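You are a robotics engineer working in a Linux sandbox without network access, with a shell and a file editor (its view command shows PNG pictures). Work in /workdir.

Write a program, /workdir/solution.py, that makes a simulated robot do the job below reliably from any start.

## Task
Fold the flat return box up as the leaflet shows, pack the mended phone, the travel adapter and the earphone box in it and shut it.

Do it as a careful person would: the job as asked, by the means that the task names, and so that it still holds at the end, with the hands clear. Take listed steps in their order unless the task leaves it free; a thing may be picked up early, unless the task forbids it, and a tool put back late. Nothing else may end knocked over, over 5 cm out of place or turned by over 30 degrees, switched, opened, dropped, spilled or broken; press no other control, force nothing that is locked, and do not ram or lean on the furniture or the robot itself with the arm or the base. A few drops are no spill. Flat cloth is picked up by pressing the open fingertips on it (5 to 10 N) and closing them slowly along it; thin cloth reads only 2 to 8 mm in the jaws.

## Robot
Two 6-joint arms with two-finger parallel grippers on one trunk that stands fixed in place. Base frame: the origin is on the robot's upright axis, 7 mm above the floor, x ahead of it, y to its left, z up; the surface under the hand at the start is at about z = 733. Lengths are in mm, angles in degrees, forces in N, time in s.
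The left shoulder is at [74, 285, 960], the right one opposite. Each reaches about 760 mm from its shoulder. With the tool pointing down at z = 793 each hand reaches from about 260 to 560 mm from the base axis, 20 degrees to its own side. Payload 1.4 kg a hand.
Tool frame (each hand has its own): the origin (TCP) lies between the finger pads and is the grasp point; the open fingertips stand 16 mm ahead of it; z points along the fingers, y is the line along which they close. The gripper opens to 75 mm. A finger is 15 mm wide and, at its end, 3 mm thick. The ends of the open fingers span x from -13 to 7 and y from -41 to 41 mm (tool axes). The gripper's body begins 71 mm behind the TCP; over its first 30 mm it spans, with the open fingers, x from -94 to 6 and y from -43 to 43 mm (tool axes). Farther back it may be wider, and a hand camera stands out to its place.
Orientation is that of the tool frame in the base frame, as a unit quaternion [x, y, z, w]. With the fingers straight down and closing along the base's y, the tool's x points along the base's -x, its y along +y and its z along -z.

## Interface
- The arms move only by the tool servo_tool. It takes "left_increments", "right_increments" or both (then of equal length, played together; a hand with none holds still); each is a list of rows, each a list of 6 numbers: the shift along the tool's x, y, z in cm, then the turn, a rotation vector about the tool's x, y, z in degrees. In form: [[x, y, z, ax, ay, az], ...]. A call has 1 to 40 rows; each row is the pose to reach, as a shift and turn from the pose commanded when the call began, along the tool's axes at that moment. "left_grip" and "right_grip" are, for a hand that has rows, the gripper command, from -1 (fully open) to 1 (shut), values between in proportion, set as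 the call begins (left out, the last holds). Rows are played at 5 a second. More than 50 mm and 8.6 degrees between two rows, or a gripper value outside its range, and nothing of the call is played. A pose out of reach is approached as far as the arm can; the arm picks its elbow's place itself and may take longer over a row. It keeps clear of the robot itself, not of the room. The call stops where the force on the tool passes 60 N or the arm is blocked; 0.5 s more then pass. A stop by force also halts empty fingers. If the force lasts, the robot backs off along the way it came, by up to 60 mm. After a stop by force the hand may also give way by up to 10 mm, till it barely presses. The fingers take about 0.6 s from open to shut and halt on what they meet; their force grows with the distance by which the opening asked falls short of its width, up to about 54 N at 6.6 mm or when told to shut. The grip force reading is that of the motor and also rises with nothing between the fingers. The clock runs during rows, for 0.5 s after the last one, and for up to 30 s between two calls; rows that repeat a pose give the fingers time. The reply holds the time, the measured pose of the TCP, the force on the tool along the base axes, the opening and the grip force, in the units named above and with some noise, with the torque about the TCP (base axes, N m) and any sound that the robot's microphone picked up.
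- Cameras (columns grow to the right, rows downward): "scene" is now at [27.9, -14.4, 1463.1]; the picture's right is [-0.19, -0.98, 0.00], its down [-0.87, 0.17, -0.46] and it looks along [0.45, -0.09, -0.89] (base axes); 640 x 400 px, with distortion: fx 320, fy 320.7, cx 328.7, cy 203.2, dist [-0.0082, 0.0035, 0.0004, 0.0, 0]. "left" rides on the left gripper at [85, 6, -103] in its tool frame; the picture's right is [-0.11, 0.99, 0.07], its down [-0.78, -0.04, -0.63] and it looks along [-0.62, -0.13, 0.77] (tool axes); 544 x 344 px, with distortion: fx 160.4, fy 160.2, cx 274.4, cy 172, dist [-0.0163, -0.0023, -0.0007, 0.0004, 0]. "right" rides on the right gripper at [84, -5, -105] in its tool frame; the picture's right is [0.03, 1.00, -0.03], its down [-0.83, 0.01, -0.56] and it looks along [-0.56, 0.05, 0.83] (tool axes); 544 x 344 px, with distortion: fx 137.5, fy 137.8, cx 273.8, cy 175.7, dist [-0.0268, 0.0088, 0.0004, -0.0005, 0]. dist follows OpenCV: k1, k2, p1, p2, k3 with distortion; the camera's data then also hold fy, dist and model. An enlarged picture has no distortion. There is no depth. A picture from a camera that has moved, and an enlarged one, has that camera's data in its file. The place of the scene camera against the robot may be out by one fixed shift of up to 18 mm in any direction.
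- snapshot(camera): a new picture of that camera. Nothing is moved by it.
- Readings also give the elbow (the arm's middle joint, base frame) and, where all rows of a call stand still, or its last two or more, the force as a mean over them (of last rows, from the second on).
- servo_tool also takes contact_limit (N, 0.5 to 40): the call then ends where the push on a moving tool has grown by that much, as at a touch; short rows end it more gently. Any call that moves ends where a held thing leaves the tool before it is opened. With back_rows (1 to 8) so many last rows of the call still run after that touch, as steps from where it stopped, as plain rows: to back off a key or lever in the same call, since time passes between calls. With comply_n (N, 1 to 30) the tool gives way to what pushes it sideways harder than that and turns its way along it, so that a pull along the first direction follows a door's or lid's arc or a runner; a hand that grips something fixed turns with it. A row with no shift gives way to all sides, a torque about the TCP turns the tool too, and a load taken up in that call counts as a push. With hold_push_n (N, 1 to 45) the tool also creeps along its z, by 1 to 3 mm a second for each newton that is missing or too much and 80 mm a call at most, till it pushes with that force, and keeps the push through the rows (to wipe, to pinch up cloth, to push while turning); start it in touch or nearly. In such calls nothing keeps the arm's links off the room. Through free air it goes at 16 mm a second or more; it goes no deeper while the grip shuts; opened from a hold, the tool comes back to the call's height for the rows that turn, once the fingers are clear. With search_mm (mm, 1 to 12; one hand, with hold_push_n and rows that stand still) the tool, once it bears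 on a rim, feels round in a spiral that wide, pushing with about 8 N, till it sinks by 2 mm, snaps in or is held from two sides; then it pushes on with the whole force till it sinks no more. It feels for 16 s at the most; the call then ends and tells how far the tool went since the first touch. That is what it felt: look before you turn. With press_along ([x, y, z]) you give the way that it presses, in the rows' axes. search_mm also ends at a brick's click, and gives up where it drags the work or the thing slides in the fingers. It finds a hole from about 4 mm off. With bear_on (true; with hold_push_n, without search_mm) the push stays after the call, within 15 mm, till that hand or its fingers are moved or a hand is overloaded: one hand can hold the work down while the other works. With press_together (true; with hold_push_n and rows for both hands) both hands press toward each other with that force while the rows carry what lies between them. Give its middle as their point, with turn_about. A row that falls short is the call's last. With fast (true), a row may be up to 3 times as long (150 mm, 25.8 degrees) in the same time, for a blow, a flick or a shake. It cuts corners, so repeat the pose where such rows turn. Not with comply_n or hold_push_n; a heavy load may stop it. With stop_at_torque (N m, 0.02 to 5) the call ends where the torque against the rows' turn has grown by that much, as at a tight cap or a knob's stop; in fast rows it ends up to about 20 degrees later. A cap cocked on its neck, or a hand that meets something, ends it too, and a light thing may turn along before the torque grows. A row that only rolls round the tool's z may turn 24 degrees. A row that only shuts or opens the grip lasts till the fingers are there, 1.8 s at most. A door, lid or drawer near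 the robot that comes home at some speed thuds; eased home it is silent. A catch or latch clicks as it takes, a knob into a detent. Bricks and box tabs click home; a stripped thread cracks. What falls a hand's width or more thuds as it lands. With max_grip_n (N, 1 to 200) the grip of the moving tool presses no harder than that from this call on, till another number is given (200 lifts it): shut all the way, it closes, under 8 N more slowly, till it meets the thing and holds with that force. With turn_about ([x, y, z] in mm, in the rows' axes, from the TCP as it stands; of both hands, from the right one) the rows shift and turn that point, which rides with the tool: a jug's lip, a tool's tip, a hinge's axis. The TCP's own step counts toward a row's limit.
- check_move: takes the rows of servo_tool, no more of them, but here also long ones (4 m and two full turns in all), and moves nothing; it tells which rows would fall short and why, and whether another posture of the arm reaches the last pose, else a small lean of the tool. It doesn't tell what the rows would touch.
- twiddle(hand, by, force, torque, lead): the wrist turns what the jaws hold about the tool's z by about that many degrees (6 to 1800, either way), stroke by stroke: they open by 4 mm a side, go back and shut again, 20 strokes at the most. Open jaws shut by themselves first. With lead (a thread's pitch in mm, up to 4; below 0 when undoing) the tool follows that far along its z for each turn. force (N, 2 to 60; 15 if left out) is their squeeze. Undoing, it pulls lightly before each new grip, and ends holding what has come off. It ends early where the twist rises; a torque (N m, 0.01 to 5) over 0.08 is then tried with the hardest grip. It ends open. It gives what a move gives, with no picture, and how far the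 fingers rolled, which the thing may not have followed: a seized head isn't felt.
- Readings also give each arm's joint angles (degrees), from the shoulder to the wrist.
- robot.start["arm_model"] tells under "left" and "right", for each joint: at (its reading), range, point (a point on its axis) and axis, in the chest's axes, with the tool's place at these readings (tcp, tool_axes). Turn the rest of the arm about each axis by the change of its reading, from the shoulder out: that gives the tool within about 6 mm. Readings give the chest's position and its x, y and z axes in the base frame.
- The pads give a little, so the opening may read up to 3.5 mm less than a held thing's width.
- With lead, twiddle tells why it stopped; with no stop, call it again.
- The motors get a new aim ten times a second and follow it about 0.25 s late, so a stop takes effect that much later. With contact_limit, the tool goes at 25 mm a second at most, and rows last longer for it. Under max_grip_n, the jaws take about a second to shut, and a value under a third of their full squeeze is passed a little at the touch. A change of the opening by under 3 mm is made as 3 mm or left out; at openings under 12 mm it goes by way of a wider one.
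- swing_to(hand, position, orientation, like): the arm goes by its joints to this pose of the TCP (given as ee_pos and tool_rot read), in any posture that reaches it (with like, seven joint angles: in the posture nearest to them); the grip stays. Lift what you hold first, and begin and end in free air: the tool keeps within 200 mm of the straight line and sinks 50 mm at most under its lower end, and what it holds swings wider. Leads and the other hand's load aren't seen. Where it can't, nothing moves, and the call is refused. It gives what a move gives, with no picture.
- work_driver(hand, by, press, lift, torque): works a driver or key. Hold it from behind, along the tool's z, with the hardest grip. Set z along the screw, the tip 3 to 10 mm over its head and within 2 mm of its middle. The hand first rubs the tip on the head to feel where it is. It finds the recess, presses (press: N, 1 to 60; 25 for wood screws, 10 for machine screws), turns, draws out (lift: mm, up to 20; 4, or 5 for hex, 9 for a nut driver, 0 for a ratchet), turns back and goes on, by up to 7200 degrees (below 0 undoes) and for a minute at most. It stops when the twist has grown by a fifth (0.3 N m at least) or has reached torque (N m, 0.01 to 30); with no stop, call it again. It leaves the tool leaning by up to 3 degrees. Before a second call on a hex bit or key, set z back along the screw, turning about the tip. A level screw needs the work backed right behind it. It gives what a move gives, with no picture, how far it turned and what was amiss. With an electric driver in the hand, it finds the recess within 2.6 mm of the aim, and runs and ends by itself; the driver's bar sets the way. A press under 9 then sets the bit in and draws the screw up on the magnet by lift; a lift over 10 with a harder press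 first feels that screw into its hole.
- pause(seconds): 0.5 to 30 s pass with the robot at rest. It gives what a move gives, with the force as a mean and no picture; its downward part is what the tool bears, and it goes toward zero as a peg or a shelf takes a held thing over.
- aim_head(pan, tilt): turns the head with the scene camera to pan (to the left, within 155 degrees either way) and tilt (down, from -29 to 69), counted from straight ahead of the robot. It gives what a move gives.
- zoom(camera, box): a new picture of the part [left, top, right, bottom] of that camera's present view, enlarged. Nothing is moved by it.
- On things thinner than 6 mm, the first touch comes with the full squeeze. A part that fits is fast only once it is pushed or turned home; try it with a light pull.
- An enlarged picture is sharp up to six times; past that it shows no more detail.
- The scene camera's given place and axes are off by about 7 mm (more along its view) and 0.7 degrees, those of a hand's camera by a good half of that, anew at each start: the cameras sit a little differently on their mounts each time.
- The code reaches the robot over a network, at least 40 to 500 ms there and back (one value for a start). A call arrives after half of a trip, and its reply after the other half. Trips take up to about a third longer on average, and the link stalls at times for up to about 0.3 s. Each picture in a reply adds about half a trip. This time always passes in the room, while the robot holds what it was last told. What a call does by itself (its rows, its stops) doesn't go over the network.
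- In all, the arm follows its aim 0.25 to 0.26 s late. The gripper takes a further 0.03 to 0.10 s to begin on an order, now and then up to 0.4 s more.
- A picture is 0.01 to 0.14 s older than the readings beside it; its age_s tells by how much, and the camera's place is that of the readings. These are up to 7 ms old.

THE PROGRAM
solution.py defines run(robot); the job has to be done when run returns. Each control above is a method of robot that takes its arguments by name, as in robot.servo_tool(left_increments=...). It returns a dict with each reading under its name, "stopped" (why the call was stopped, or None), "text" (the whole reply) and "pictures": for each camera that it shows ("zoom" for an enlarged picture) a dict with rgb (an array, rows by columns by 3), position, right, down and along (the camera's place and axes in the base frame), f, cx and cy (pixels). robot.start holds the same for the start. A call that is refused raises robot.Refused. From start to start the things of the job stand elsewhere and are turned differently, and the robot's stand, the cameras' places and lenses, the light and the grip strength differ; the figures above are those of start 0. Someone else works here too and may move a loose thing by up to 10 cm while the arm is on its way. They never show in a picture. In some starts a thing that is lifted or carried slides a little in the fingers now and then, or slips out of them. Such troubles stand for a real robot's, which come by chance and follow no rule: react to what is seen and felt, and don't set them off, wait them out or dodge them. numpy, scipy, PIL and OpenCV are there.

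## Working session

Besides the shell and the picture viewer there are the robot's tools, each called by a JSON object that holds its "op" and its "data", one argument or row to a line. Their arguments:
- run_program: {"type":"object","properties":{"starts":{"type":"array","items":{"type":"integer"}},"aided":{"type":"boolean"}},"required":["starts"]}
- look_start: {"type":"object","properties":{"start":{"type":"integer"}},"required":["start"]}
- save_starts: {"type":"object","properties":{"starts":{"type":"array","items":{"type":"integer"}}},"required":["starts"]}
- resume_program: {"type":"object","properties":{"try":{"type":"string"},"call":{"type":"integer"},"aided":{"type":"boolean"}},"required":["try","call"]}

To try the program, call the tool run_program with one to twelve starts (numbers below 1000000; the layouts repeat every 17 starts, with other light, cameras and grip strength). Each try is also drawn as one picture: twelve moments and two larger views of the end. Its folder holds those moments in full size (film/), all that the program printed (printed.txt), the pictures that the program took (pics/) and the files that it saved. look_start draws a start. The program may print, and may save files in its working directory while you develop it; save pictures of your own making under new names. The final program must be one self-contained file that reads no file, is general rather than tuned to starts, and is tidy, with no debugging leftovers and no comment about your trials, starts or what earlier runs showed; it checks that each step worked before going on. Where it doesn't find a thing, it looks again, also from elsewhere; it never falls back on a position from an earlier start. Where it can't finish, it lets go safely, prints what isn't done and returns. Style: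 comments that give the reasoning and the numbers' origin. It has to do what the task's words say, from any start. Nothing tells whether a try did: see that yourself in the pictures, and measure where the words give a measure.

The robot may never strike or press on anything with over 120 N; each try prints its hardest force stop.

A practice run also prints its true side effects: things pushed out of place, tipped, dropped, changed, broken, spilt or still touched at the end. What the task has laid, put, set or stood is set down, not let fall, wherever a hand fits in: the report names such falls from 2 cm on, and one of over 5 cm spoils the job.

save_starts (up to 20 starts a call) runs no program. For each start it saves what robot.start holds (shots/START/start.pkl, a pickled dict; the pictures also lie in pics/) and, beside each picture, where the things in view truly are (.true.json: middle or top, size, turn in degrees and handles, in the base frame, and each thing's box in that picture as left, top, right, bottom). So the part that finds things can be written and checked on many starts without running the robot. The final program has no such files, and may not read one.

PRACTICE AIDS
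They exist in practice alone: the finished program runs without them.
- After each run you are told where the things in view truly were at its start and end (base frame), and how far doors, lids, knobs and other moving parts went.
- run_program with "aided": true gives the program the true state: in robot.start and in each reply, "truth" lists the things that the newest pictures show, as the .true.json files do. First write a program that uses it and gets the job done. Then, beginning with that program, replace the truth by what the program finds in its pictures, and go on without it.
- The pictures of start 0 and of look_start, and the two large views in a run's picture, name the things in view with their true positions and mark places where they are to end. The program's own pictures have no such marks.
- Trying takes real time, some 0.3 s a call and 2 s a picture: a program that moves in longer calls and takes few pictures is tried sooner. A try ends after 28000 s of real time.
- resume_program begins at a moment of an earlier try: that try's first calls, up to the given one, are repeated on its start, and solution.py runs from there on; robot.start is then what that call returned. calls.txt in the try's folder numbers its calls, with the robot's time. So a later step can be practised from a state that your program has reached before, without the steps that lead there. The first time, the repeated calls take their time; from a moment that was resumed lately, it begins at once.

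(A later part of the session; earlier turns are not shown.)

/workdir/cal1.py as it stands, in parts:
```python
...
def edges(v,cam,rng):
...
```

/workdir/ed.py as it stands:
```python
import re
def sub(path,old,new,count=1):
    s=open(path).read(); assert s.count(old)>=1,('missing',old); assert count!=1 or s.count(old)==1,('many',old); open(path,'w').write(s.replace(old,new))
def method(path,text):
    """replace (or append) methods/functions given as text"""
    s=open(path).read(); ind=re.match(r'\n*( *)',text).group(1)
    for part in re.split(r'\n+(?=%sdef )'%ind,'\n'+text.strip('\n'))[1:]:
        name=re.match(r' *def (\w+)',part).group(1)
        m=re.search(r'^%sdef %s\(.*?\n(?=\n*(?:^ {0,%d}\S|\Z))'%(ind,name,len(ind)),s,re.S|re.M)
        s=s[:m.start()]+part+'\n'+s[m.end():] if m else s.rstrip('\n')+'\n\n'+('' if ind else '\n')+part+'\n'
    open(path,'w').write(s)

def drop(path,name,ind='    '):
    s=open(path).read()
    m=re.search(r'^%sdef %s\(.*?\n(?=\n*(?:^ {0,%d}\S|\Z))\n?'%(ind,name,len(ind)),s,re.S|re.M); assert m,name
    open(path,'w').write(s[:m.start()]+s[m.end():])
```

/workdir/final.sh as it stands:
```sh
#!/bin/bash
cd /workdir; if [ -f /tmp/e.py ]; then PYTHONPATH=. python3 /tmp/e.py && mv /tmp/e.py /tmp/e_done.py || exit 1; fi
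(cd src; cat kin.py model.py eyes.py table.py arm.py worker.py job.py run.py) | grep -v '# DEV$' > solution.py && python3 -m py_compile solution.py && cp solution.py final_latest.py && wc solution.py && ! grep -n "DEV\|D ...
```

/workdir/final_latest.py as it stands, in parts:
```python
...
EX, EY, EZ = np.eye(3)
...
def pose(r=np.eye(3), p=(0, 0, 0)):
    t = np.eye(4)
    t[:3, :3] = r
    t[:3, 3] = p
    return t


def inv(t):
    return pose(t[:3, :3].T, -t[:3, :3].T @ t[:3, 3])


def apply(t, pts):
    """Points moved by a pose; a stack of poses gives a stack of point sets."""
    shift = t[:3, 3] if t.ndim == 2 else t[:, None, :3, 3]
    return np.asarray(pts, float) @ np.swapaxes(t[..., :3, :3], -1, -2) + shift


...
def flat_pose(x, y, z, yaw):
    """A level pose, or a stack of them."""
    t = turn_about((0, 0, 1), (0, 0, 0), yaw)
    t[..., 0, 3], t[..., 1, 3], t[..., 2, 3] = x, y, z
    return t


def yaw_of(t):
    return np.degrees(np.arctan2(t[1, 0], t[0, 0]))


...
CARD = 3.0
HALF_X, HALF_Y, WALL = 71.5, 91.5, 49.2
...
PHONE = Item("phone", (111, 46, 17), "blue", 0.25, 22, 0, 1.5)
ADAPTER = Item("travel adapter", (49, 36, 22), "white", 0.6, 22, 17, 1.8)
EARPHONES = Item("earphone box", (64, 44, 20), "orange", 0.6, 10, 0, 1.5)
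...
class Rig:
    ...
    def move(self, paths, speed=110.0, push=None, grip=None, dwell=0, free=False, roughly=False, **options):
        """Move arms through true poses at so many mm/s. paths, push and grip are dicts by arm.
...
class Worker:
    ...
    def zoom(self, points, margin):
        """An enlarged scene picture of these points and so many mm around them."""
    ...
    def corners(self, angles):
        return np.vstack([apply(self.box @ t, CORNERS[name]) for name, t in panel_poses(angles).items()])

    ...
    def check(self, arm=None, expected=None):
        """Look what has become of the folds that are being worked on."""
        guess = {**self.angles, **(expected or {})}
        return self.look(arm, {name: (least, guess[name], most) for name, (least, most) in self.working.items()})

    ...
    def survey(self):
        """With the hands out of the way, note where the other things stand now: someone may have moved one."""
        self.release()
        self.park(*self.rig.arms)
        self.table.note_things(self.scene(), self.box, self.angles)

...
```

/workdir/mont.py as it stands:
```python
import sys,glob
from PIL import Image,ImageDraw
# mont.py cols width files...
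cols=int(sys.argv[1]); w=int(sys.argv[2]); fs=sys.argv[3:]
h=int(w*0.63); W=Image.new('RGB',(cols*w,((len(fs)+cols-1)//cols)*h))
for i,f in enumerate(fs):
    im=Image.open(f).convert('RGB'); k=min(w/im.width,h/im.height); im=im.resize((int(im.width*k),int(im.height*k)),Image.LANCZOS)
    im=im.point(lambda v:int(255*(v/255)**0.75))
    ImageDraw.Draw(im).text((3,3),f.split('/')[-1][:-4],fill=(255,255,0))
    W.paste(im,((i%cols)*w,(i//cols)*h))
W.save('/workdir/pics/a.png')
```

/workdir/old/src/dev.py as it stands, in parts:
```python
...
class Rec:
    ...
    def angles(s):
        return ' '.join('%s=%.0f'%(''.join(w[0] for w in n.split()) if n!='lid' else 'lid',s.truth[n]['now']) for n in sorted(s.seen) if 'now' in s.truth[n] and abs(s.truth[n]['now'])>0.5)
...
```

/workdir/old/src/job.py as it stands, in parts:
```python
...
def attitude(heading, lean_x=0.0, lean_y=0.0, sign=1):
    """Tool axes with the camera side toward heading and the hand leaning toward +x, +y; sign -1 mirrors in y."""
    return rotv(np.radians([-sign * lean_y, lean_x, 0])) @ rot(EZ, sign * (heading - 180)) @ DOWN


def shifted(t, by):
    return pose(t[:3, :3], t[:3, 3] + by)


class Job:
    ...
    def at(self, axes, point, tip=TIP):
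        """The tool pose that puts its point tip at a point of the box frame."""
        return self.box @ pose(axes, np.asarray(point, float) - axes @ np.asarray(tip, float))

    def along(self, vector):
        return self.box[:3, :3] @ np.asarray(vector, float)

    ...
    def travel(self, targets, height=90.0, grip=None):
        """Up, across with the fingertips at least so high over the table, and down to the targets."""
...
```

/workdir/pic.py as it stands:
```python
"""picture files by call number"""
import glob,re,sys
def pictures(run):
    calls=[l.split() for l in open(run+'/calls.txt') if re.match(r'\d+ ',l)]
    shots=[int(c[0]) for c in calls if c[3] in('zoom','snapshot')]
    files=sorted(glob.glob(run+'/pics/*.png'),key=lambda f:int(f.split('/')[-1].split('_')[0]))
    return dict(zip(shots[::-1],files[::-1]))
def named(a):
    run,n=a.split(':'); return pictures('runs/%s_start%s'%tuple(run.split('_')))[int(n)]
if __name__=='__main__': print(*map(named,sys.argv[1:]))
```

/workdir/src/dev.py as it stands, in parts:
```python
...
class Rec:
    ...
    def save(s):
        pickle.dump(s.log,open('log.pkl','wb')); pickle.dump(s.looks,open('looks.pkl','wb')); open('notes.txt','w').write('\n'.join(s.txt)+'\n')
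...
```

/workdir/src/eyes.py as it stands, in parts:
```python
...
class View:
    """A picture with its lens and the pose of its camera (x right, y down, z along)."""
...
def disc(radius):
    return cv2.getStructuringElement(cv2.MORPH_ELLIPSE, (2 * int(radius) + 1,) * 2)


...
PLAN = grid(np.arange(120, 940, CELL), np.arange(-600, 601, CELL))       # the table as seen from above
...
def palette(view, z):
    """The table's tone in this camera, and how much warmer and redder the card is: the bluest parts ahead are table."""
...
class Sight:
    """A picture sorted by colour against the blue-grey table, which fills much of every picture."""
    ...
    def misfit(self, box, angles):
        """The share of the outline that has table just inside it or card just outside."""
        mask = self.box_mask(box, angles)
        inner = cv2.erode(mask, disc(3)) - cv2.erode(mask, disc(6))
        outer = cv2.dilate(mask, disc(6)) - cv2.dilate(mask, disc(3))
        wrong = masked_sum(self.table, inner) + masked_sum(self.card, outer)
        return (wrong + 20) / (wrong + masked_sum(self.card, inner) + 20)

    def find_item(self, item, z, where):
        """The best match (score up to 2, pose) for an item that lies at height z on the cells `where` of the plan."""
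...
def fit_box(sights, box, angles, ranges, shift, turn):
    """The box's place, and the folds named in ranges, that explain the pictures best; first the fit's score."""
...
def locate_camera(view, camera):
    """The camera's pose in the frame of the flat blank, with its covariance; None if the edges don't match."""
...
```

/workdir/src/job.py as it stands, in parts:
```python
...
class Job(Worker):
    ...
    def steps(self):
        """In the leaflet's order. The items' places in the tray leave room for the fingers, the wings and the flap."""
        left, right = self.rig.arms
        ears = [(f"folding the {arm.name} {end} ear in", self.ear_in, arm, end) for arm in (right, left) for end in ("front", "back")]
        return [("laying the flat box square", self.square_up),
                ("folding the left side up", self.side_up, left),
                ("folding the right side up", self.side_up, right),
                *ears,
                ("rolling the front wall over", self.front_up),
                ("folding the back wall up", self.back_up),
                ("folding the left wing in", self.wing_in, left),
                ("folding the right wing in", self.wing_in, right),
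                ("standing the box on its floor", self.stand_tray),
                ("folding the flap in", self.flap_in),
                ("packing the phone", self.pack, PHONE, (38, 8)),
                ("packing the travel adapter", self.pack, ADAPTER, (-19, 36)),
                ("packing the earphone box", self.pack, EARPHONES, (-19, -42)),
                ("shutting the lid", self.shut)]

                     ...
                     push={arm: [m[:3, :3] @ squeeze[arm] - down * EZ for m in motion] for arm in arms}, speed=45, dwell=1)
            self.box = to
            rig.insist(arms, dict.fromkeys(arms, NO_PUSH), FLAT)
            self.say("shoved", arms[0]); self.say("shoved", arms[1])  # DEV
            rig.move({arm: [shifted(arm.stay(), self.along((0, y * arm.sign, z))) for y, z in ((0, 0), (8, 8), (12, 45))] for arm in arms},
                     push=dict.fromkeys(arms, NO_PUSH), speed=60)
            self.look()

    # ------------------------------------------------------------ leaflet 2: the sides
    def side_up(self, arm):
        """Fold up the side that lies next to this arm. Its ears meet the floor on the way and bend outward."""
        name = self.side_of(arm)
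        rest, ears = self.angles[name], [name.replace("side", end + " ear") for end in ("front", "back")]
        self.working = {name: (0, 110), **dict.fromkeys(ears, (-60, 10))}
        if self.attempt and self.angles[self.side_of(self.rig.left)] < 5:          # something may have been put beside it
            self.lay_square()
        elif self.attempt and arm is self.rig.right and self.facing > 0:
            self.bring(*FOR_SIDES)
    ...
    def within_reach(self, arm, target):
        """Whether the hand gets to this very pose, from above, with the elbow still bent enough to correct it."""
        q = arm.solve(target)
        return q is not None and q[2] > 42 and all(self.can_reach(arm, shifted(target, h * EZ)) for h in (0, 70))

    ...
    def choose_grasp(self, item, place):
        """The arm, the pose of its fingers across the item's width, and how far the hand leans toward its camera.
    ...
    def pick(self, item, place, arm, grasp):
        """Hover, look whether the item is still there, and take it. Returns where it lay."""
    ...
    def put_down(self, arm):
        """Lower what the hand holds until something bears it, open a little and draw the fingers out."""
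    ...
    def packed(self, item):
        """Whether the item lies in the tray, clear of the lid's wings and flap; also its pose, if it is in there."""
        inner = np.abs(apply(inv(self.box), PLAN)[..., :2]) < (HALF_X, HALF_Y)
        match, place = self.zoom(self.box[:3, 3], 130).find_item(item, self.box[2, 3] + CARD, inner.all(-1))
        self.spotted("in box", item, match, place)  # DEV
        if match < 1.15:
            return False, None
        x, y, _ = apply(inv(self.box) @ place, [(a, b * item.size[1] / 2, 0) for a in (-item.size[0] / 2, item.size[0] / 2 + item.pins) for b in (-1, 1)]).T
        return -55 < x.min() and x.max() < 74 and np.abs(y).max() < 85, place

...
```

View /workdir/pics/ends.png

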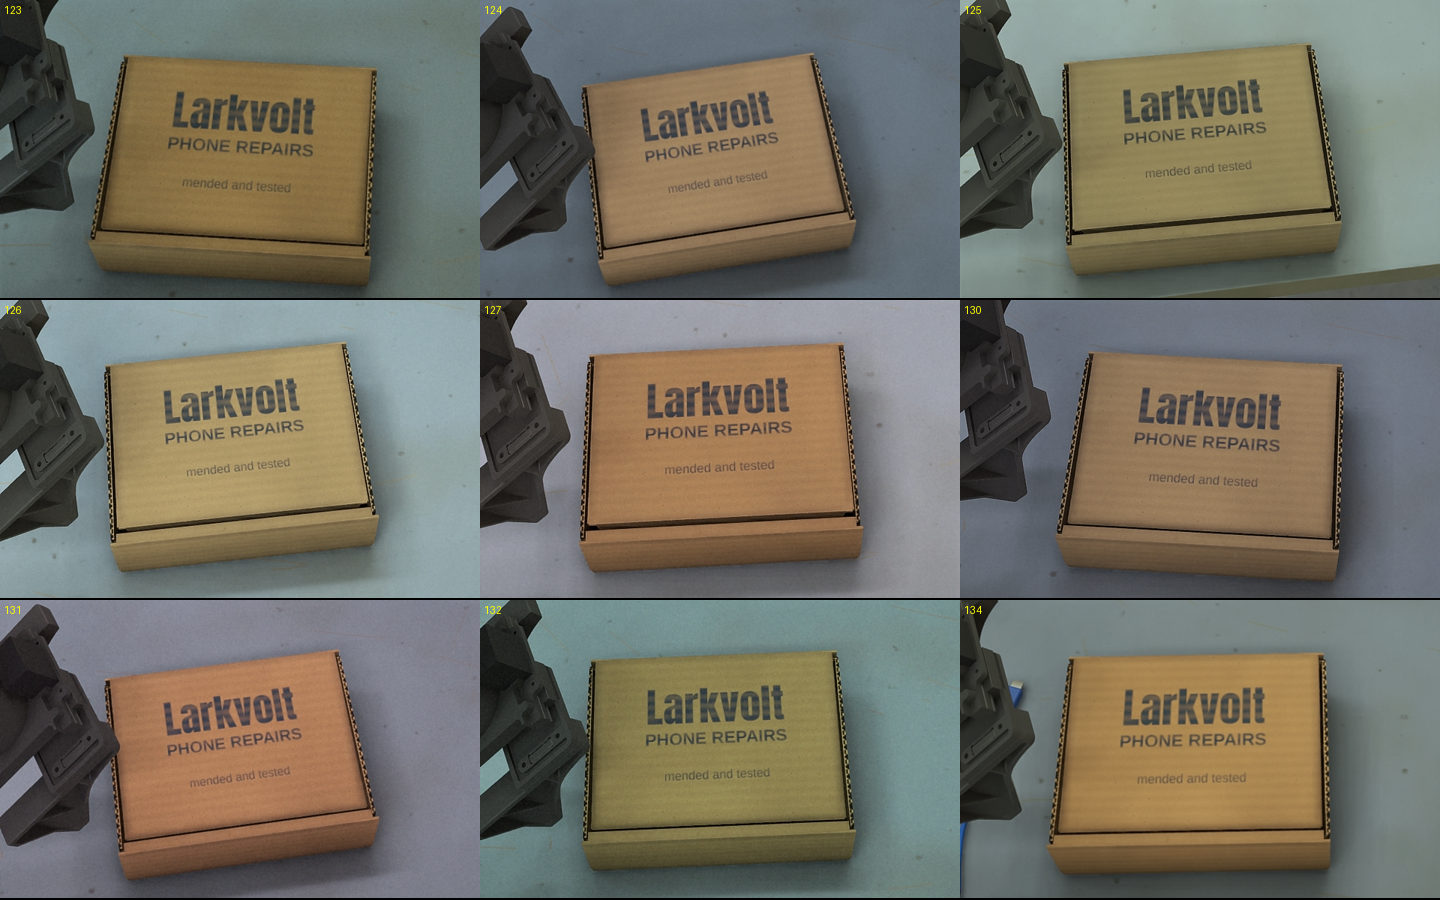

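View /workdir/runs/153_start122/film.png

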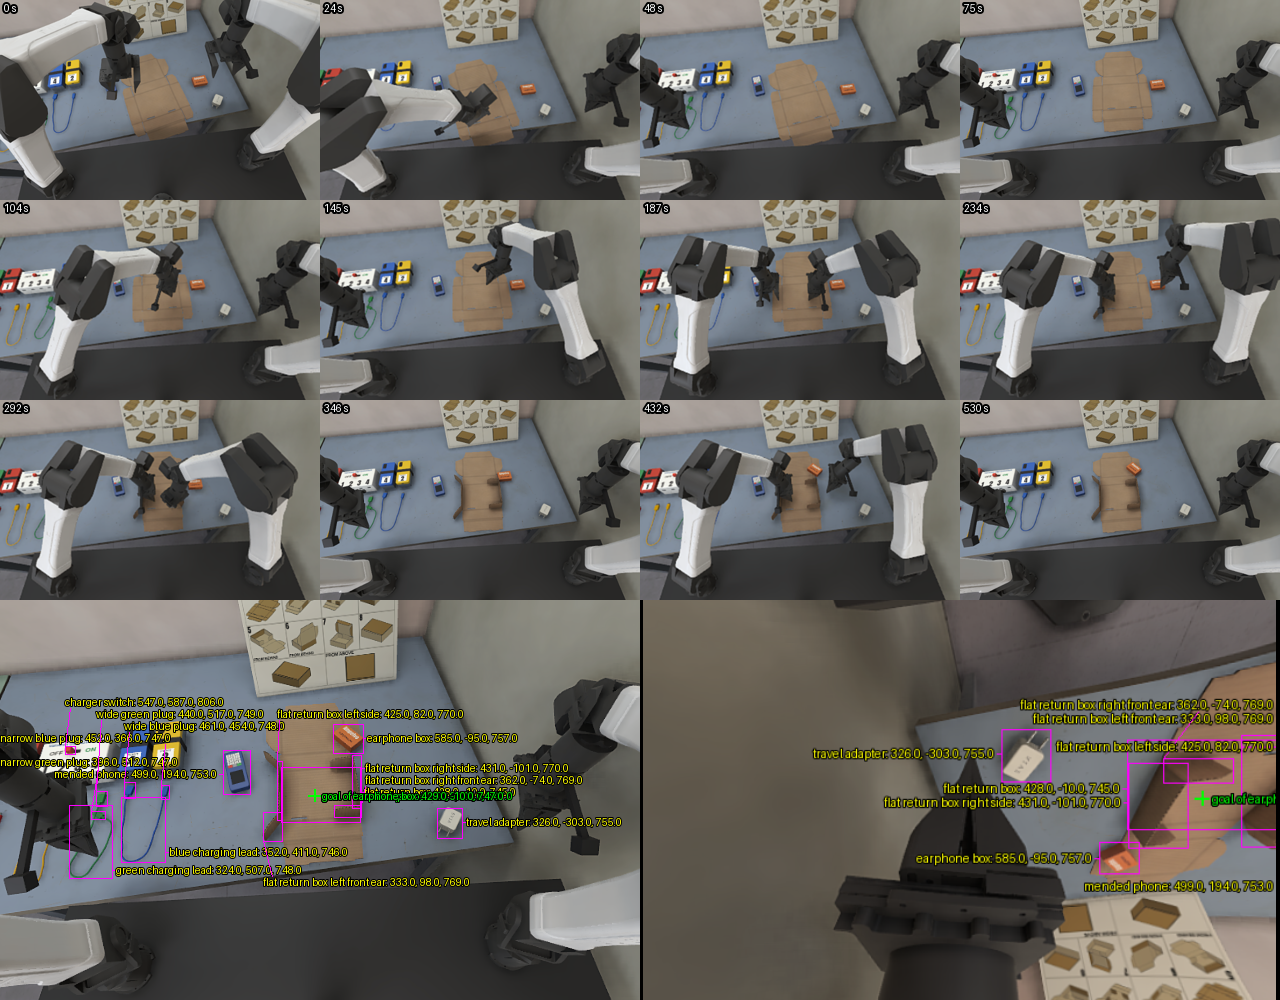

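```bash
cd /workdir && cp solution.py final_run153.py && cmp solution.py runs/153_start122/solution.py && sed -n '/^def palette/,/^def fit_box/p' src/eyes.py | cut -c1-170; sed -n '/    def ear_in/,/    def fold_ear/p' src/job.py
```

```text
def palette(view, z):
    """The table's tone in this camera, and how much warmer and redder the card is: the bluest parts ahead are table."""
    pixels = view.project(grid(np.arange(340, 720, CELL), np.arange(-450, 450, CELL)) + z * EZ)
    tones = sample(tone_of(view.rgb), pixels)[view.inside(pixels)]
    table = np.median(tones[tones[:, 0] < np.percentile(tones[:, 0], 50)], 0)
    warmth, green, _ = (tones - table).T
    card = (warmth > 0.42) & (warmth < 1.1)
    return table, np.median(np.r_[0.6, warmth[card]]), np.median(np.r_[0.23, (warmth / 2 - green)[card]])


def box_solids(view, box, angles):
    return [view.project(apply(box @ t, CORNERS[name])) for name, t in panel_poses(angles).items()]


class Sight:
    """A picture sorted by colour against the blue-grey table, which fills much of every picture."""

    def __init__(self, view, table, card, red, lookalikes=0, from_hand=False):
        self.view = view
        tone = tone_of(view.rgb)
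        near = (np.abs(tone - table) < (0.11, 0.06, 0.4)).all(-1)
        warmth, green, light = np.moveaxis(np.float32(tone - (np.median(tone[near], 0) if near.mean() > 0.05 else table)), -1, 0)
        self.tone = np.dstack([warmth, green, light])
        # Grey things (arms, floor, adapter) are about 0.22 warmer than the table, the card about 0.6.
        self.table = ramp(np.abs(warmth), 0.16, 0.09) * ramp(np.abs(green), 0.1, 0.05) * ramp(light, -0.6, -0.4) * ramp(light, 0.3, 0.18)
        hue = green / np.maximum(warmth, 0.1)         # red -0.3, orange -0.1 to 0.2, yellow 0.35
        self.card = ramp(warmth / card, 0.5, 0.7) * ramp(warmth / card, 2.1, 1.8) * (1 - lookalikes)
        # Half the card's warmth is right for its blurred rim, but a beige floor has up to 0.7 of it too.
        self.card *= cv2.dilate(ramp(warmth / card, 0.73, 0.85), disc(2))
        # Orange has 0.2 more red against green than card. Glare halves that, but makes it lighter than any card.
        glare = ramp(light - np.percentile(np.r_[0, light[self.card > 0.9]], 90), 0.1, 0.25)
        orange = ramp(warmth / 2 - green - red + 0.07 * glare, 0.07, 0.14) * ramp(np.abs(hue - 0.03), 0.27, 0.2)
        self.colour = {"blue": ramp(warmth, -0.09, -0.18),
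                       "orange": orange,
                       "white": ramp(light, -0.1, 0.12) * (1 - self.table) * (1 - self.card) * ramp(np.abs(warmth - 0.25), 0.25, 0.15)}
        # What is neither card nor table may hide the card, so it hardly counts against it.
        # But from a hand only dark fingers hide it: what is light there is floor, wall or leaflet.
        behind = 0.3 * from_hand * ramp(light, -0.4, -0.2) * (1 - self.card)
        self.evidence = np.float32(1.05 * self.card - 0.95 * np.maximum(self.table, behind) - 0.05)
        # The open flutes make a cut edge a dark line.
        lines = cv2.morphologyEx(light, cv2.MORPH_BLACKHAT, disc(5))
        self.flutes = cv2.GaussianBlur(np.float32(ramp(lines, 0.05, 0.45) * cv2.dilate(self.card, disc(3))), (0, 0), 1.5)

    def from_above(self, image, z):
        """The image on the cells of the plan, taken to lie at height z."""
        pixels = self.view.project(PLAN + z * EZ)
        return sample(np.float32(image), pixels) * self.view.inside(pixels)

    def unexplained(self, box, angles, edged):
        """The dark lines, less those of panels that are known to lie flat on the table: a raised edge may line up with them."""
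        known = np.zeros_like(self.flutes)
        for name, t in panel_poses(angles).items():
            if name not in edged and np.allclose(t, np.eye(4)):
                for point in self.view.project(apply(box, CUT_EDGES[name][:, :3])):
                    cv2.circle(known, np.int32(np.clip(point, -99, 3000)).tolist(), 4, 0.7, -1)
        return self.flutes * (1 - known)

    def box_score(self, boxes, angles, edged, flutes):
        """For a stack of poses and angles: card covered less table covered, plus cut edges that lie on dark lines."""
        view, poses = self.view, panel_poses(angles)
        total = np.array([masked_sum(self.evidence, silhouette(self.card.shape, c)) for c in zip(*box_solids(view, boxes, angles))])
        for name in [n for n in edged if len(CUT_EDGES.get(n, ()))]:
            t, edge = boxes @ poses[name], CUT_EDGES[name]
            points = apply(t, edge[:, :3])
            to_eye = view.pose[:3, 3] - points
            facing = (edge[:, 3:] @ np.swapaxes(t[:, :3, :3], 1, 2) * to_eye).sum(-1) / np.linalg.norm(to_eye, axis=-1)
            pixels = view.project(points)
            total += 30 * (sample(flutes, pixels) * view.inside(pixels) * ramp(facing, 0.2, 0.7)).sum(1)
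        return total

    def box_mask(self, box, angles):
        return silhouette(self.card.shape, box_solids(self.view, box, angles))

    def misfit(self, box, angles):
        """The share of the outline that has table just inside it or card just outside."""
        mask = self.box_mask(box, angles)
        inner = cv2.erode(mask, disc(3)) - cv2.erode(mask, disc(6))
        outer = cv2.dilate(mask, disc(6)) - cv2.dilate(mask, disc(3))
        wrong = masked_sum(self.table, inner) + masked_sum(self.card, outer)
        return (wrong + 20) / (wrong + masked_sum(self.card, inner) + 20)

    def find_item(self, item, z, where):
        """The best match (score up to 2, pose) for an item that lies at height z on the cells `where` of the plan."""
        length, width, height = item.size
        own = self.colour[item.colour]
        foreign = np.maximum((1 - self.table) * (1 - self.card) * (1 - self.colour["blue"]) * (1 - self.colour["orange"]), own)
        maps = [self.from_above(m, z + height / 2) for m in (1 - foreign, own)]
        if item.colour != "blue":          # the phone's white and red keys lie within its blue frame
            maps[1] *= 1 - cv2.morphologyEx(np.uint8(self.from_above(cv2.dilate(self.colour["blue"], disc(1)), z + height / 2) > 0.7),
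                                            cv2.MORPH_CLOSE, disc(int(26 / CELL)))
        matches = []
        for yaw in range(0, 180, 12):
            depth = depth_in(yaw, -length / 2, length / 2, width / 2)[60:-60, 60:-60]
            inside, ring = depth > 0, (depth < -14) & (depth > -28)
            # An item fills its rectangle, lies free all round (unlike the labels and cases of the
            # chargers' row) and shows its colour on a good part of it.
            score = summed(maps[0], ring / ring.sum() - inside / inside.sum()) + np.minimum(summed(maps[1], inside / inside.sum()) / item.share, 1)
            cell = np.unravel_index((score * where).argmax(), score.shape)
            matches.append((score[cell] * where[cell], *PLAN[cell][:2], yaw))
        match, x, y, yaw = max(matches)
        _, place = max((self.fit_block(item, np.float32(own + foreign - 1), (x, y, z, yaw + turn)) for turn in (0, 90)), key=lambda fit: fit[0])
        return match, max((place, place @ flat_pose(0, 0, 0, 180)), key=lambda way: self.pins_ahead(item, way))

    def fit_block(self, item, evidence, guess):
        """Score and pose of the block that covers most of the evidence and whose top's rim lies on edges of the picture."""
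        half = np.array(item.size) * (0.5, 0.5, 1)
        corners = np.array(list(product((-1, 1), (-1, 1), (0, 1)))) * half
        out = np.repeat([EX, -EX, EY, -EY], 9, 0)
        rim = (out + np.cross(EZ, out) * np.tile(np.linspace(-0.8, 0.8, 9), 4)[:, None] + EZ) * half
        x, y, z, yaw = guess
        area = cv2.countNonZero(silhouette(evidence.shape, [self.view.project(apply(flat_pose(*guess), corners))])) + 1

        def score(p):
            def pixels(points):
                return self.view.project(apply(flat_pose(p[0], p[1], z, p[2]), points * p[3][:, None, None]))
            covered = np.array([masked_sum(evidence, silhouette(evidence.shape, [solid])) for solid in pixels(corners)])
            step = sample(self.tone, pixels(rim + 1.5 * out)) - sample(self.tone, pixels(rim - 2.5 * out))
            return 2000 * (covered / area + ramp(np.linalg.norm(step, axis=-1), 0.04, 0.3).mean(1))
        p, best = search(score, (x, y, yaw, 1), [(x - 20, x + 20), (y - 20, y + 20), (yaw - 50, yaw + 50), (0.9, 1.1)], 35)
        return best, flat_pose(p[0], p[1], z, p[2])

    def pins_ahead(self, item, place):
        """The adapter's pins make stripes beyond its +x end. When its body hides them, the dark socket in the other end shows."""
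        def light(points):
            return sample(self.tone[..., 2], self.view.project(apply(place, points + item.size[2] / 2 * EZ)))
        end = item.size[0] / 2
        profile = np.median(light(grid(end + np.arange(7, 17), np.arange(-14, 14.5, 0.5))), 0)
        stripes = np.abs(2 * profile[6:-6] - profile[:-12] - profile[12:]).mean()
        socket = light(grid([-end], (-11, 0, 11)))[0] @ (0.5, -1, 0.5)
        return stripes + 0.2 * max(socket, 0) * (unit(apply(inv(place), self.view.pose[:3, 3]))[0] < -0.3)


def fit_box(sights, box, angles, ranges, shift, turn):
    def ear_in(self, arm, end):
        """An ear that stays past 70 degrees is pushed the rest of the way by the wall that comes up against it."""
        side, name = arm.name + " side", f"{arm.name} {end} ear"
        self.working = {side: (55, 95), name: (-50, 105)}
        self.bring(*FOR_SIDES)
        self.hold(self.rig.other(arm), *PIN_FOR_SIDES)
        through = self.fold_ear(arm, end)
        if end == "back":
            self.right_side(arm)
        seen = self.check(arm, {name: 82 if through else 20})
        return through and seen[name] > 70 - 3 * self.attempt

    def fold_ear(self, arm, end):
```

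```bash
cd /workdir && python3 - <<'EOF'
import pic,re
P=pic.pictures('runs/153_start122')
T={int(l.split()[0]):l.split()[1] for l in open('runs/153_start122/calls.txt') if re.match(r'\d+ ',l)}
print(' '.join('%d:%s%s'%(n,T[n].split('.')[0],P[n].split('_')[-1][0]) for n in sorted(P) if n>125 or n<20))
EOF
```

```text
4:6s 5:9z 7:14l 9:18l 11:24l 14:33r 16:37r 18:42r 126:300r 127:300z 135:333r 136:334z 139:345s 148:367z 152:378z 160:404r 161:405z 169:432r 170:433z 178:461r 179:461z 187:489r 188:490z 196:518r 197:518z
```

```bash
cd /workdir && sed -n '/    def fold_ear/,/    def front_up/p' src/job.py; python3 mont.py 4 330 $(python3 pic.py 153_122:135 153_122:136 153_122:160 153_122:161 153_122:169 153_122:170 153_122:196 153_122:197)
```

```text
    def fold_ear(self, arm, end):
        """Push an ear round its upright crease and hold it there. Returns whether the fingertip got through.

        A back ear is bent less than a front one: it has to spring back against the back wall, clear of the items.
        """
        s, e = arm.sign, -1 if end == "front" else 1
        side, name = arm.name + " side", f"{arm.name} {end} ear"
        path, forces = [], []
        for angle in (-45, -10, 22, 45, 68, 90) + ((116, 141) if end == "front" else (105, 117)):
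            part = np.clip(angle / 90, 0, 1)
            axes = attitude(50, 0, 22 - 12 * part, s) if e < 0 else attitude(180 - 45 * part, -20, 25 - 10 * part, s)
            panel = panel_poses({side: min(self.angles[side], 92) - 3 * part, name: angle})[name]
            # A low push tips the side in least: the ear's corner would else dip into the seams that it passes over.
            path.append(self.at(axes, apply(panel, (e * 106, s * np.interp(angle, (45, 90), (107, 120)), np.interp(angle, (-45, 30), (-34, -5))))))
            forces.append(self.along(panel[:3, 2] * 2.0 * (angle > 0)))
        self.travel({arm: path[0]}, height=80)
        self.rig.move({arm: path[1:]}, push={arm: forces[1:]}, speed=70, dwell=1)
        self.say("ear", arm)  # DEV
        self.rig.take(self.rig.robot.pause(seconds=5))
        lack = np.linalg.norm(apply(arm.now, TIP) - apply(arm.goal, TIP))
        self.rig.move({arm: path[-3:1:-1]}, push={arm: NO_PUSH}, speed=90)
        self.say("ear free %.0f" % lack, arm)  # DEV
        return lack < 22

    def right_side(self, arm):
        """The ears have pulled the side outward, which lifts their ends above the front wall: push it upright again."""
        path = [self.at(attitude(180, 0, 30, arm.sign), (0, arm.sign * y, 27)) for y in (135, 93, 135)]
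        self.travel({arm: path[0]}, height=75)
        self.rig.move({arm: path[1]}, push={arm: self.along((0, -4 * arm.sign, 0))}, speed=50, dwell=10)
        self.say("upright", arm)  # DEV
        self.rig.move({arm: path[2]}, push={arm: NO_PUSH}, speed=40)

    # ------------------------------------------------------------ leaflet 4 and 5: the double front wall
    def front_up(self):
```

View /workdir/pics/a.png

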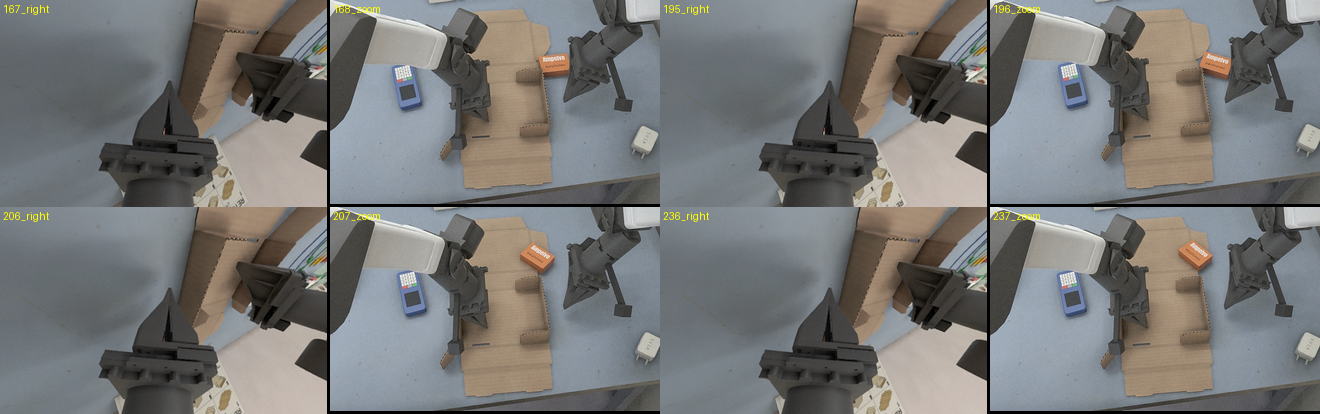

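```bash
cd /workdir && sed -n '/^def fit_box/,/^def [a-z_]*(/p' src/eyes.py | head -32; cat > /tmp/o.py <<'EOF'
import sys,json,numpy as np,cv2
sys.path.insert(0,'/workdir')
from PIL import Image
import pic, solution as S
def load(a):
    f=pic.named(a); d=json.load(open(f[:-4]+'.json')); d['rgb']=np.array(Image.open(f).convert('RGB')); return S.View(d)
r='153_122'
v=load(r+':4'); pal=S.palette(v,740); print(pal)
sight=S.Sight(v,*pal)
box=max([S.fit_box([sight],S.flat_pose(430,-32,740,0),{},{},220,55)],key=lambda f:f[0])[1]
z=load(r+':5'); found=S.locate_camera(z,S.inv(box)@z.pose); seen=z.given@S.inv(found[0]); box=S.flat_pose(*seen[:3,3],S.yaw_of(seen)); err=S.inv(z.given)@box@found[0]
A=dict.fromkeys(S.FOLDS+['rock'],0.0); A.update({'left side':89,'right side':90,'left front ear':-39,'left back ear':-39,'right front ear':90,'right back ear':82})
ims=[]
for n in (136,161,170,197):
    z=load(r+':%d'%n); z.pose=z.given@err; s=S.Sight(z,*pal)
    b0=S.flat_pose(box[0,3]+62,box[1,3]+17,box[2,3],2)
    sc,b,a=S.fit_box([s],b0,A,{'right side':(55,95),'right back ear':(-50,105)},20,8)
    print(n,round(a['right side']),round(a['right back ear']),round(s.misfit(b,a),3))
    ims.append(np.uint8(255*np.dstack([s.card,s.colour['orange'],s.table])))
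Image.fromarray(np.hstack(ims)).resize((1320,206)).save('/workdir/pics/a.png')
EOF
python3 /tmp/o.py
```

```text
def fit_box(sights, box, angles, ranges, shift, turn):
    """The box's place, and the folds named in ranges, that explain the pictures best; first the fit's score."""
    names = list(ranges)

    def state(p):
        return flat_pose(p[0], p[1], box[2, 3], p[2]), {**angles, **dict(zip(names, p[3:]))}
    guess = [box[0, 3], box[1, 3], yaw_of(box)]
    bounds = [(g - d, g + d) for g, d in zip(guess, (shift, shift, turn))] + list(ranges.values())
    flutes = {s: s.unexplained(box, angles, names) for s in sights}
    p, best = search(lambda p: sum(s.box_score(*state(p), names, flutes[s]) for s in sights), guess + [angles[n] for n in names], bounds)
    return (best, *state(p))


BLANK_EDGES = np.vstack(list(CUT_EDGES.values()))


def blank_edges(view, camera, reach):
(array([-1.9076806e-01,  1.6651703e-03,  4.9370837e+00], dtype=float32), np.float32(0.5584861), np.float32(0.24735422))
136 90 20 0.043
161 91 -50 0.072
170 91 30 0.029
197 91 28 0.048
```

View /workdir/pics/a.png

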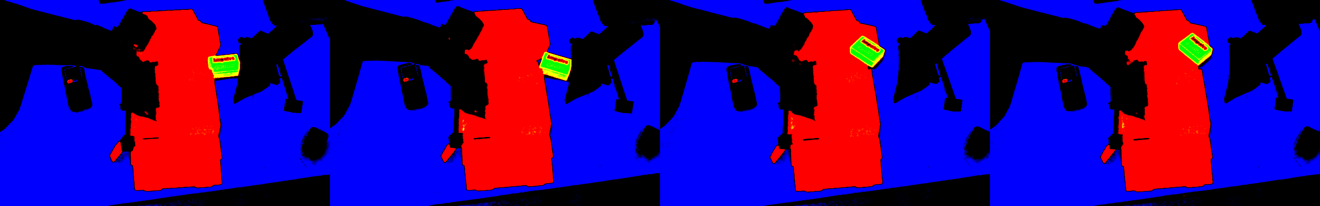

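```bash
cd /workdir && cp -r src old/src_run153 && grep -n "^def depth_in" -A8 src/eyes.py; grep -n "^def around" -A4 src/eyes.py; grep -n "^CELL\|^PLAN" src/eyes.py; sed -n '/    def square_up/,/    def shove/p' src/job.py; cat > /tmp/e.py <<'EOF'
from ed import *
sub("src/eyes.py", """        # What is neither card nor table may hide""", """        # The earphone box's blurred rim has the card's colour, and its shadow and lettering would pass for cut edges.
        carton = cv2.dilate(cv2.erode(np.uint8(orange * (1 - self.card) > 0.6), disc(3)), disc(16)) * (not from_hand)
        # What is neither card nor table may hide""")
sub("src/eyes.py", "np.float32(1.05 * self.card - 0.95", "np.float32(1.05 * self.card * (1 - carton * orange) - 0.95")
sub("src/eyes.py", "        lines = cv2.morphologyEx(light, cv2.MORPH_BLACKHAT, disc(5))\n", "        lines = cv2.morphologyEx(light, cv2.MORPH_BLACKHAT, disc(5)) * (1 - carton)\n")
EOF
./final.sh; python3 /tmp/o.py; head -30 lk3.py
```

```text
92:def depth_in(yaw, x0, x1, half_width):
93-    """How deep each cell around the origin lies within a turned rectangle (below 0: outside)."""
94-    x, y, _ = np.moveaxis(AROUND @ rot(EZ, yaw), -1, 0)
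95-    return np.minimum(np.minimum(x - x0, x1 - x), half_width - np.abs(y))
96-
97-
98-def around(place, radius):
99-    return np.linalg.norm(PLAN[..., :2] - place[:2, 3], axis=-1) < radius
100-
98:def around(place, radius):
99-    return np.linalg.norm(PLAN[..., :2] - place[:2, 3], axis=-1) < radius
100-
101-
102-def summed(image, kernel):
87:CELL = 4.0
88:PLAN = grid(np.arange(120, 940, CELL), np.arange(-600, 601, CELL))       # the table as seen from above
    def square_up(self):
        """Lay the blank square to the robot, and calibrate the arms there."""
        self.find_blank()
        if not self.is_at(self.square_place(), 15, 8, 6):
            self.calibrate(SURVEY_POSES[:3])
            self.lay_square()
            self.find_blank()
        self.calibrate(SURVEY_POSES)
        return self.is_at(self.square_place(), 25, 25, 10)

    def square_place(self):
        """A blank that lies the wrong way round stays so until it has a raised side to be carried by."""
        return self.table.station(*FOR_SIDES, 0 if self.facing > 0 else 180)

    def lay_square(self):
        to = self.square_place()
        for down in (0, 0, 4, 0):
            if not self.is_at(to, 12, 8, 5):
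                self.release()
                self.shove(to, down)

    def shove(self, to, down):
  1948  14445 110904 solution.py
(array([-1.9076806e-01,  1.6651703e-03,  4.9370837e+00], dtype=float32), np.float32(0.5584861), np.float32(0.24735422))
136 90 89 0.047
161 90 93 0.043
170 91 92 0.033
197 91 93 0.048
"""lk3.py 'filter on folds' runs.. : refit stored looks with the present source"""
from it import *
from multiprocessing import Pool
cv2.setNumThreads(1)
def one(a):
    run,r=a; P=pictures(run); S=[]
    for k,(given,p) in enumerate(r['views']):
        f=P[r['n']] if k==0 else P[max(n for n in P if n<r['n'] and 'zoom' not in P[n])]; v=load(f); v.pose=p; name=f[:-4].split('_')[-1]
        S.append(Sight(v,*r['pal']['scene' if name=='zoom' else name],from_hand=name!='zoom'))
    _,box,A=fit_box(S,r['box0'],r['guess'],{n:f[::2] for n,f in r['folds'].items()},20,8)
    return [(ab(n),run[5:].replace('start','')+':%d'%r['n'],A[n],r['angles'][n],r['A'][n]) for n in r['folds'] if n in r['A']]
W=[(run,r) for a in sys.argv[2:] for run in sorted(glob.glob(f'runs/{a}_*')) for r in pickle.load(open(run+'/looks.pkl','rb')) if r['folds'] and gap(r['box0'],r['box'])[0]<18 and eval(sys.argv[1],dict(f=' '.join(r['folds'])))]
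E=sum(Pool(2).map(one,W),[])
for n in sorted({e[0] for e in E}):
    a=np.array([e[2:] for e in E if e[0]==n]); d=np.abs(a[:,:2]-a[:,2:]); print(n,len(a),'new/old >10:',*(d>10).sum(0),'med',*np.round(np.median(d,0),1),*['%s %.0f/%.0f'%(e[1],e[2],e[4]) for e in E if e[0]==n and abs(e[2]-e[4])>12][:4])
```

```bash
cd /workdir && cat > /tmp/e.py <<'EOF'
from ed import *
sub("src/job.py", """        seen = self.check(arm, {name: 82 if through else 20})
        return through and seen[name] > 70 - 3 * self.attempt
""", """        enough = 70 - 3 * self.attempt
        if self.check(arm, {name: 82 if through else 20})[name] < enough and through:          # look again, from close beside it
            self.travel({arm: self.at(attitude(180, 0, 30, arm.sign), (120 * (end == "back"), arm.sign * 135, 50))}, height=80)
            self.check(arm, {name: 82})
        return through and self.angles[name] > enough
""")
sub("src/job.py", """                ("folding the left side up", self.side_up, left),
""", """                ("making room beside it", self.make_room),
                ("folding the left side up", self.side_up, left),
""")
sub("src/job.py", """    # ------------------------------------------------------------ leaflet 2: the sides
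""", """    def make_room(self):
        \"\"\"Set aside an item that lies where the folding fingers go, 170 mm to each side: they would push it onto the card.

        The folding can succeed without, so this step gives way after a few attempts.
        \"\"\"
        if self.attempt > 3:
            return True
        self.survey()
        sight, near = self.zoom(self.corners({}), 110), (self.table.top > 0) & within(self.box @ pose(p=(55, 0, 0)), 215, 230)
        for item in (PHONE, ADAPTER, EARPHONES):
            match, place = sight.find_item(item, self.box[2, 3], near)
            across = (inv(self.frame) @ place)[1]
            inside = 170 - abs(across[3]) + np.abs(across[:2]) @ item.size[:2] / 2
            self.spotted("room %.0f" % inside, item, match, place)  # DEV
            if match > item.match and inside > 0 and self.set_aside(item, place, np.sign(across[3]) * (inside + 25)):
                return False
        return True

    def set_aside(self, item, place, outward):
        \"\"\"Move an item so far outward, if there is a free place there. Returns whether it did.\"\"\"
        chosen = self.choose_grasp(item, place)
        if not chosen:
            return False
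        arm, grasp, _ = chosen
        half = np.array(item.size[:2]) / 2 + (item.pins, 0)
        barred = (self.table.taken & ~within(place, *(half + 22))) | (self.table.top == 0)          # but for itself and its shadow
        for forward in (0, -30, 30, -60, 60):
            by = self.along((forward, outward, 0))
            if self.within_reach(arm, shifted(grasp, by)) and not barred[within(shifted(place, by), *(half + 14))].any():
                self.pick(item, place, arm, grasp)
                self.rig.carrying = True
                try:
                    self.rig.move({arm: [shifted(arm.goal, 12 * EZ), shifted(arm.goal, by + 12 * EZ)]}, speed=50, dwell=1)
                finally:
                    self.put_down(arm)
                return True
        return False

    # ------------------------------------------------------------ leaflet 2: the sides
""")
sub("src/eyes.py", """def summed(image, kernel):""", """def within(place, half_x, half_y):
    return (np.abs(apply(inv(place), PLAN)[..., :2]) < (half_x, half_y)).all(-1)


def summed(image, kernel):""")
sub("src/job.py", """        inner = np.abs(apply(inv(self.box), PLAN)[..., :2]) < (HALF_X, HALF_Y)
""", "")
sub("src/job.py", "self.box[2, 3] + CARD, inner.all(-1))", "self.box[2, 3] + CARD, within(self.box, HALF_X, HALF_Y))")
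EOF
./final.sh; head -5 it.py; timeout 550 python3 lk3.py "'ear' in f or 'flap' in f or 'lid' in f" 142 | cut -c1-170
```

```text
  1992  14712 113193 solution.py
"""it.py run:call:item ... picture, classes, and the fit"""
from ang import *
from pic import pictures
import json
def load(f):
back 83 new/old >10: 1 1 med 1.4 1.4 142_114:292 31/43
flap 76 new/old >10: 13 18 med 2.6 2.5 142_110:493 117/99 142_111:425 40/54 142_114:440 119/85 142_114:445 114/101
lbe 18 new/old >10: 1 1 med 0.7 0.6 142_113:156 61/85
lfe 17 new/old >10: 0 0 med 1.5 1.5
lid 83 new/old >10: 6 7 med 0.8 0.8 142_114:292 17/0 142_115:290 14/0
ls 27 new/old >10: 0 0 med 0.9 0.9
rbe 18 new/old >10: 0 0 med 0.6 0.5
rfe 20 new/old >10: 3 3 med 0.9 0.9 142_112:141 -21/-40
rock 21 new/old >10: 0 0 med 0.0 0.0
rs 29 new/old >10: 1 0 med 0.8 0.8 142_112:141 76/89
```

```bash
cd /workdir && ./final.sh
```

```text
  1992  14712 113193 solution.py
```

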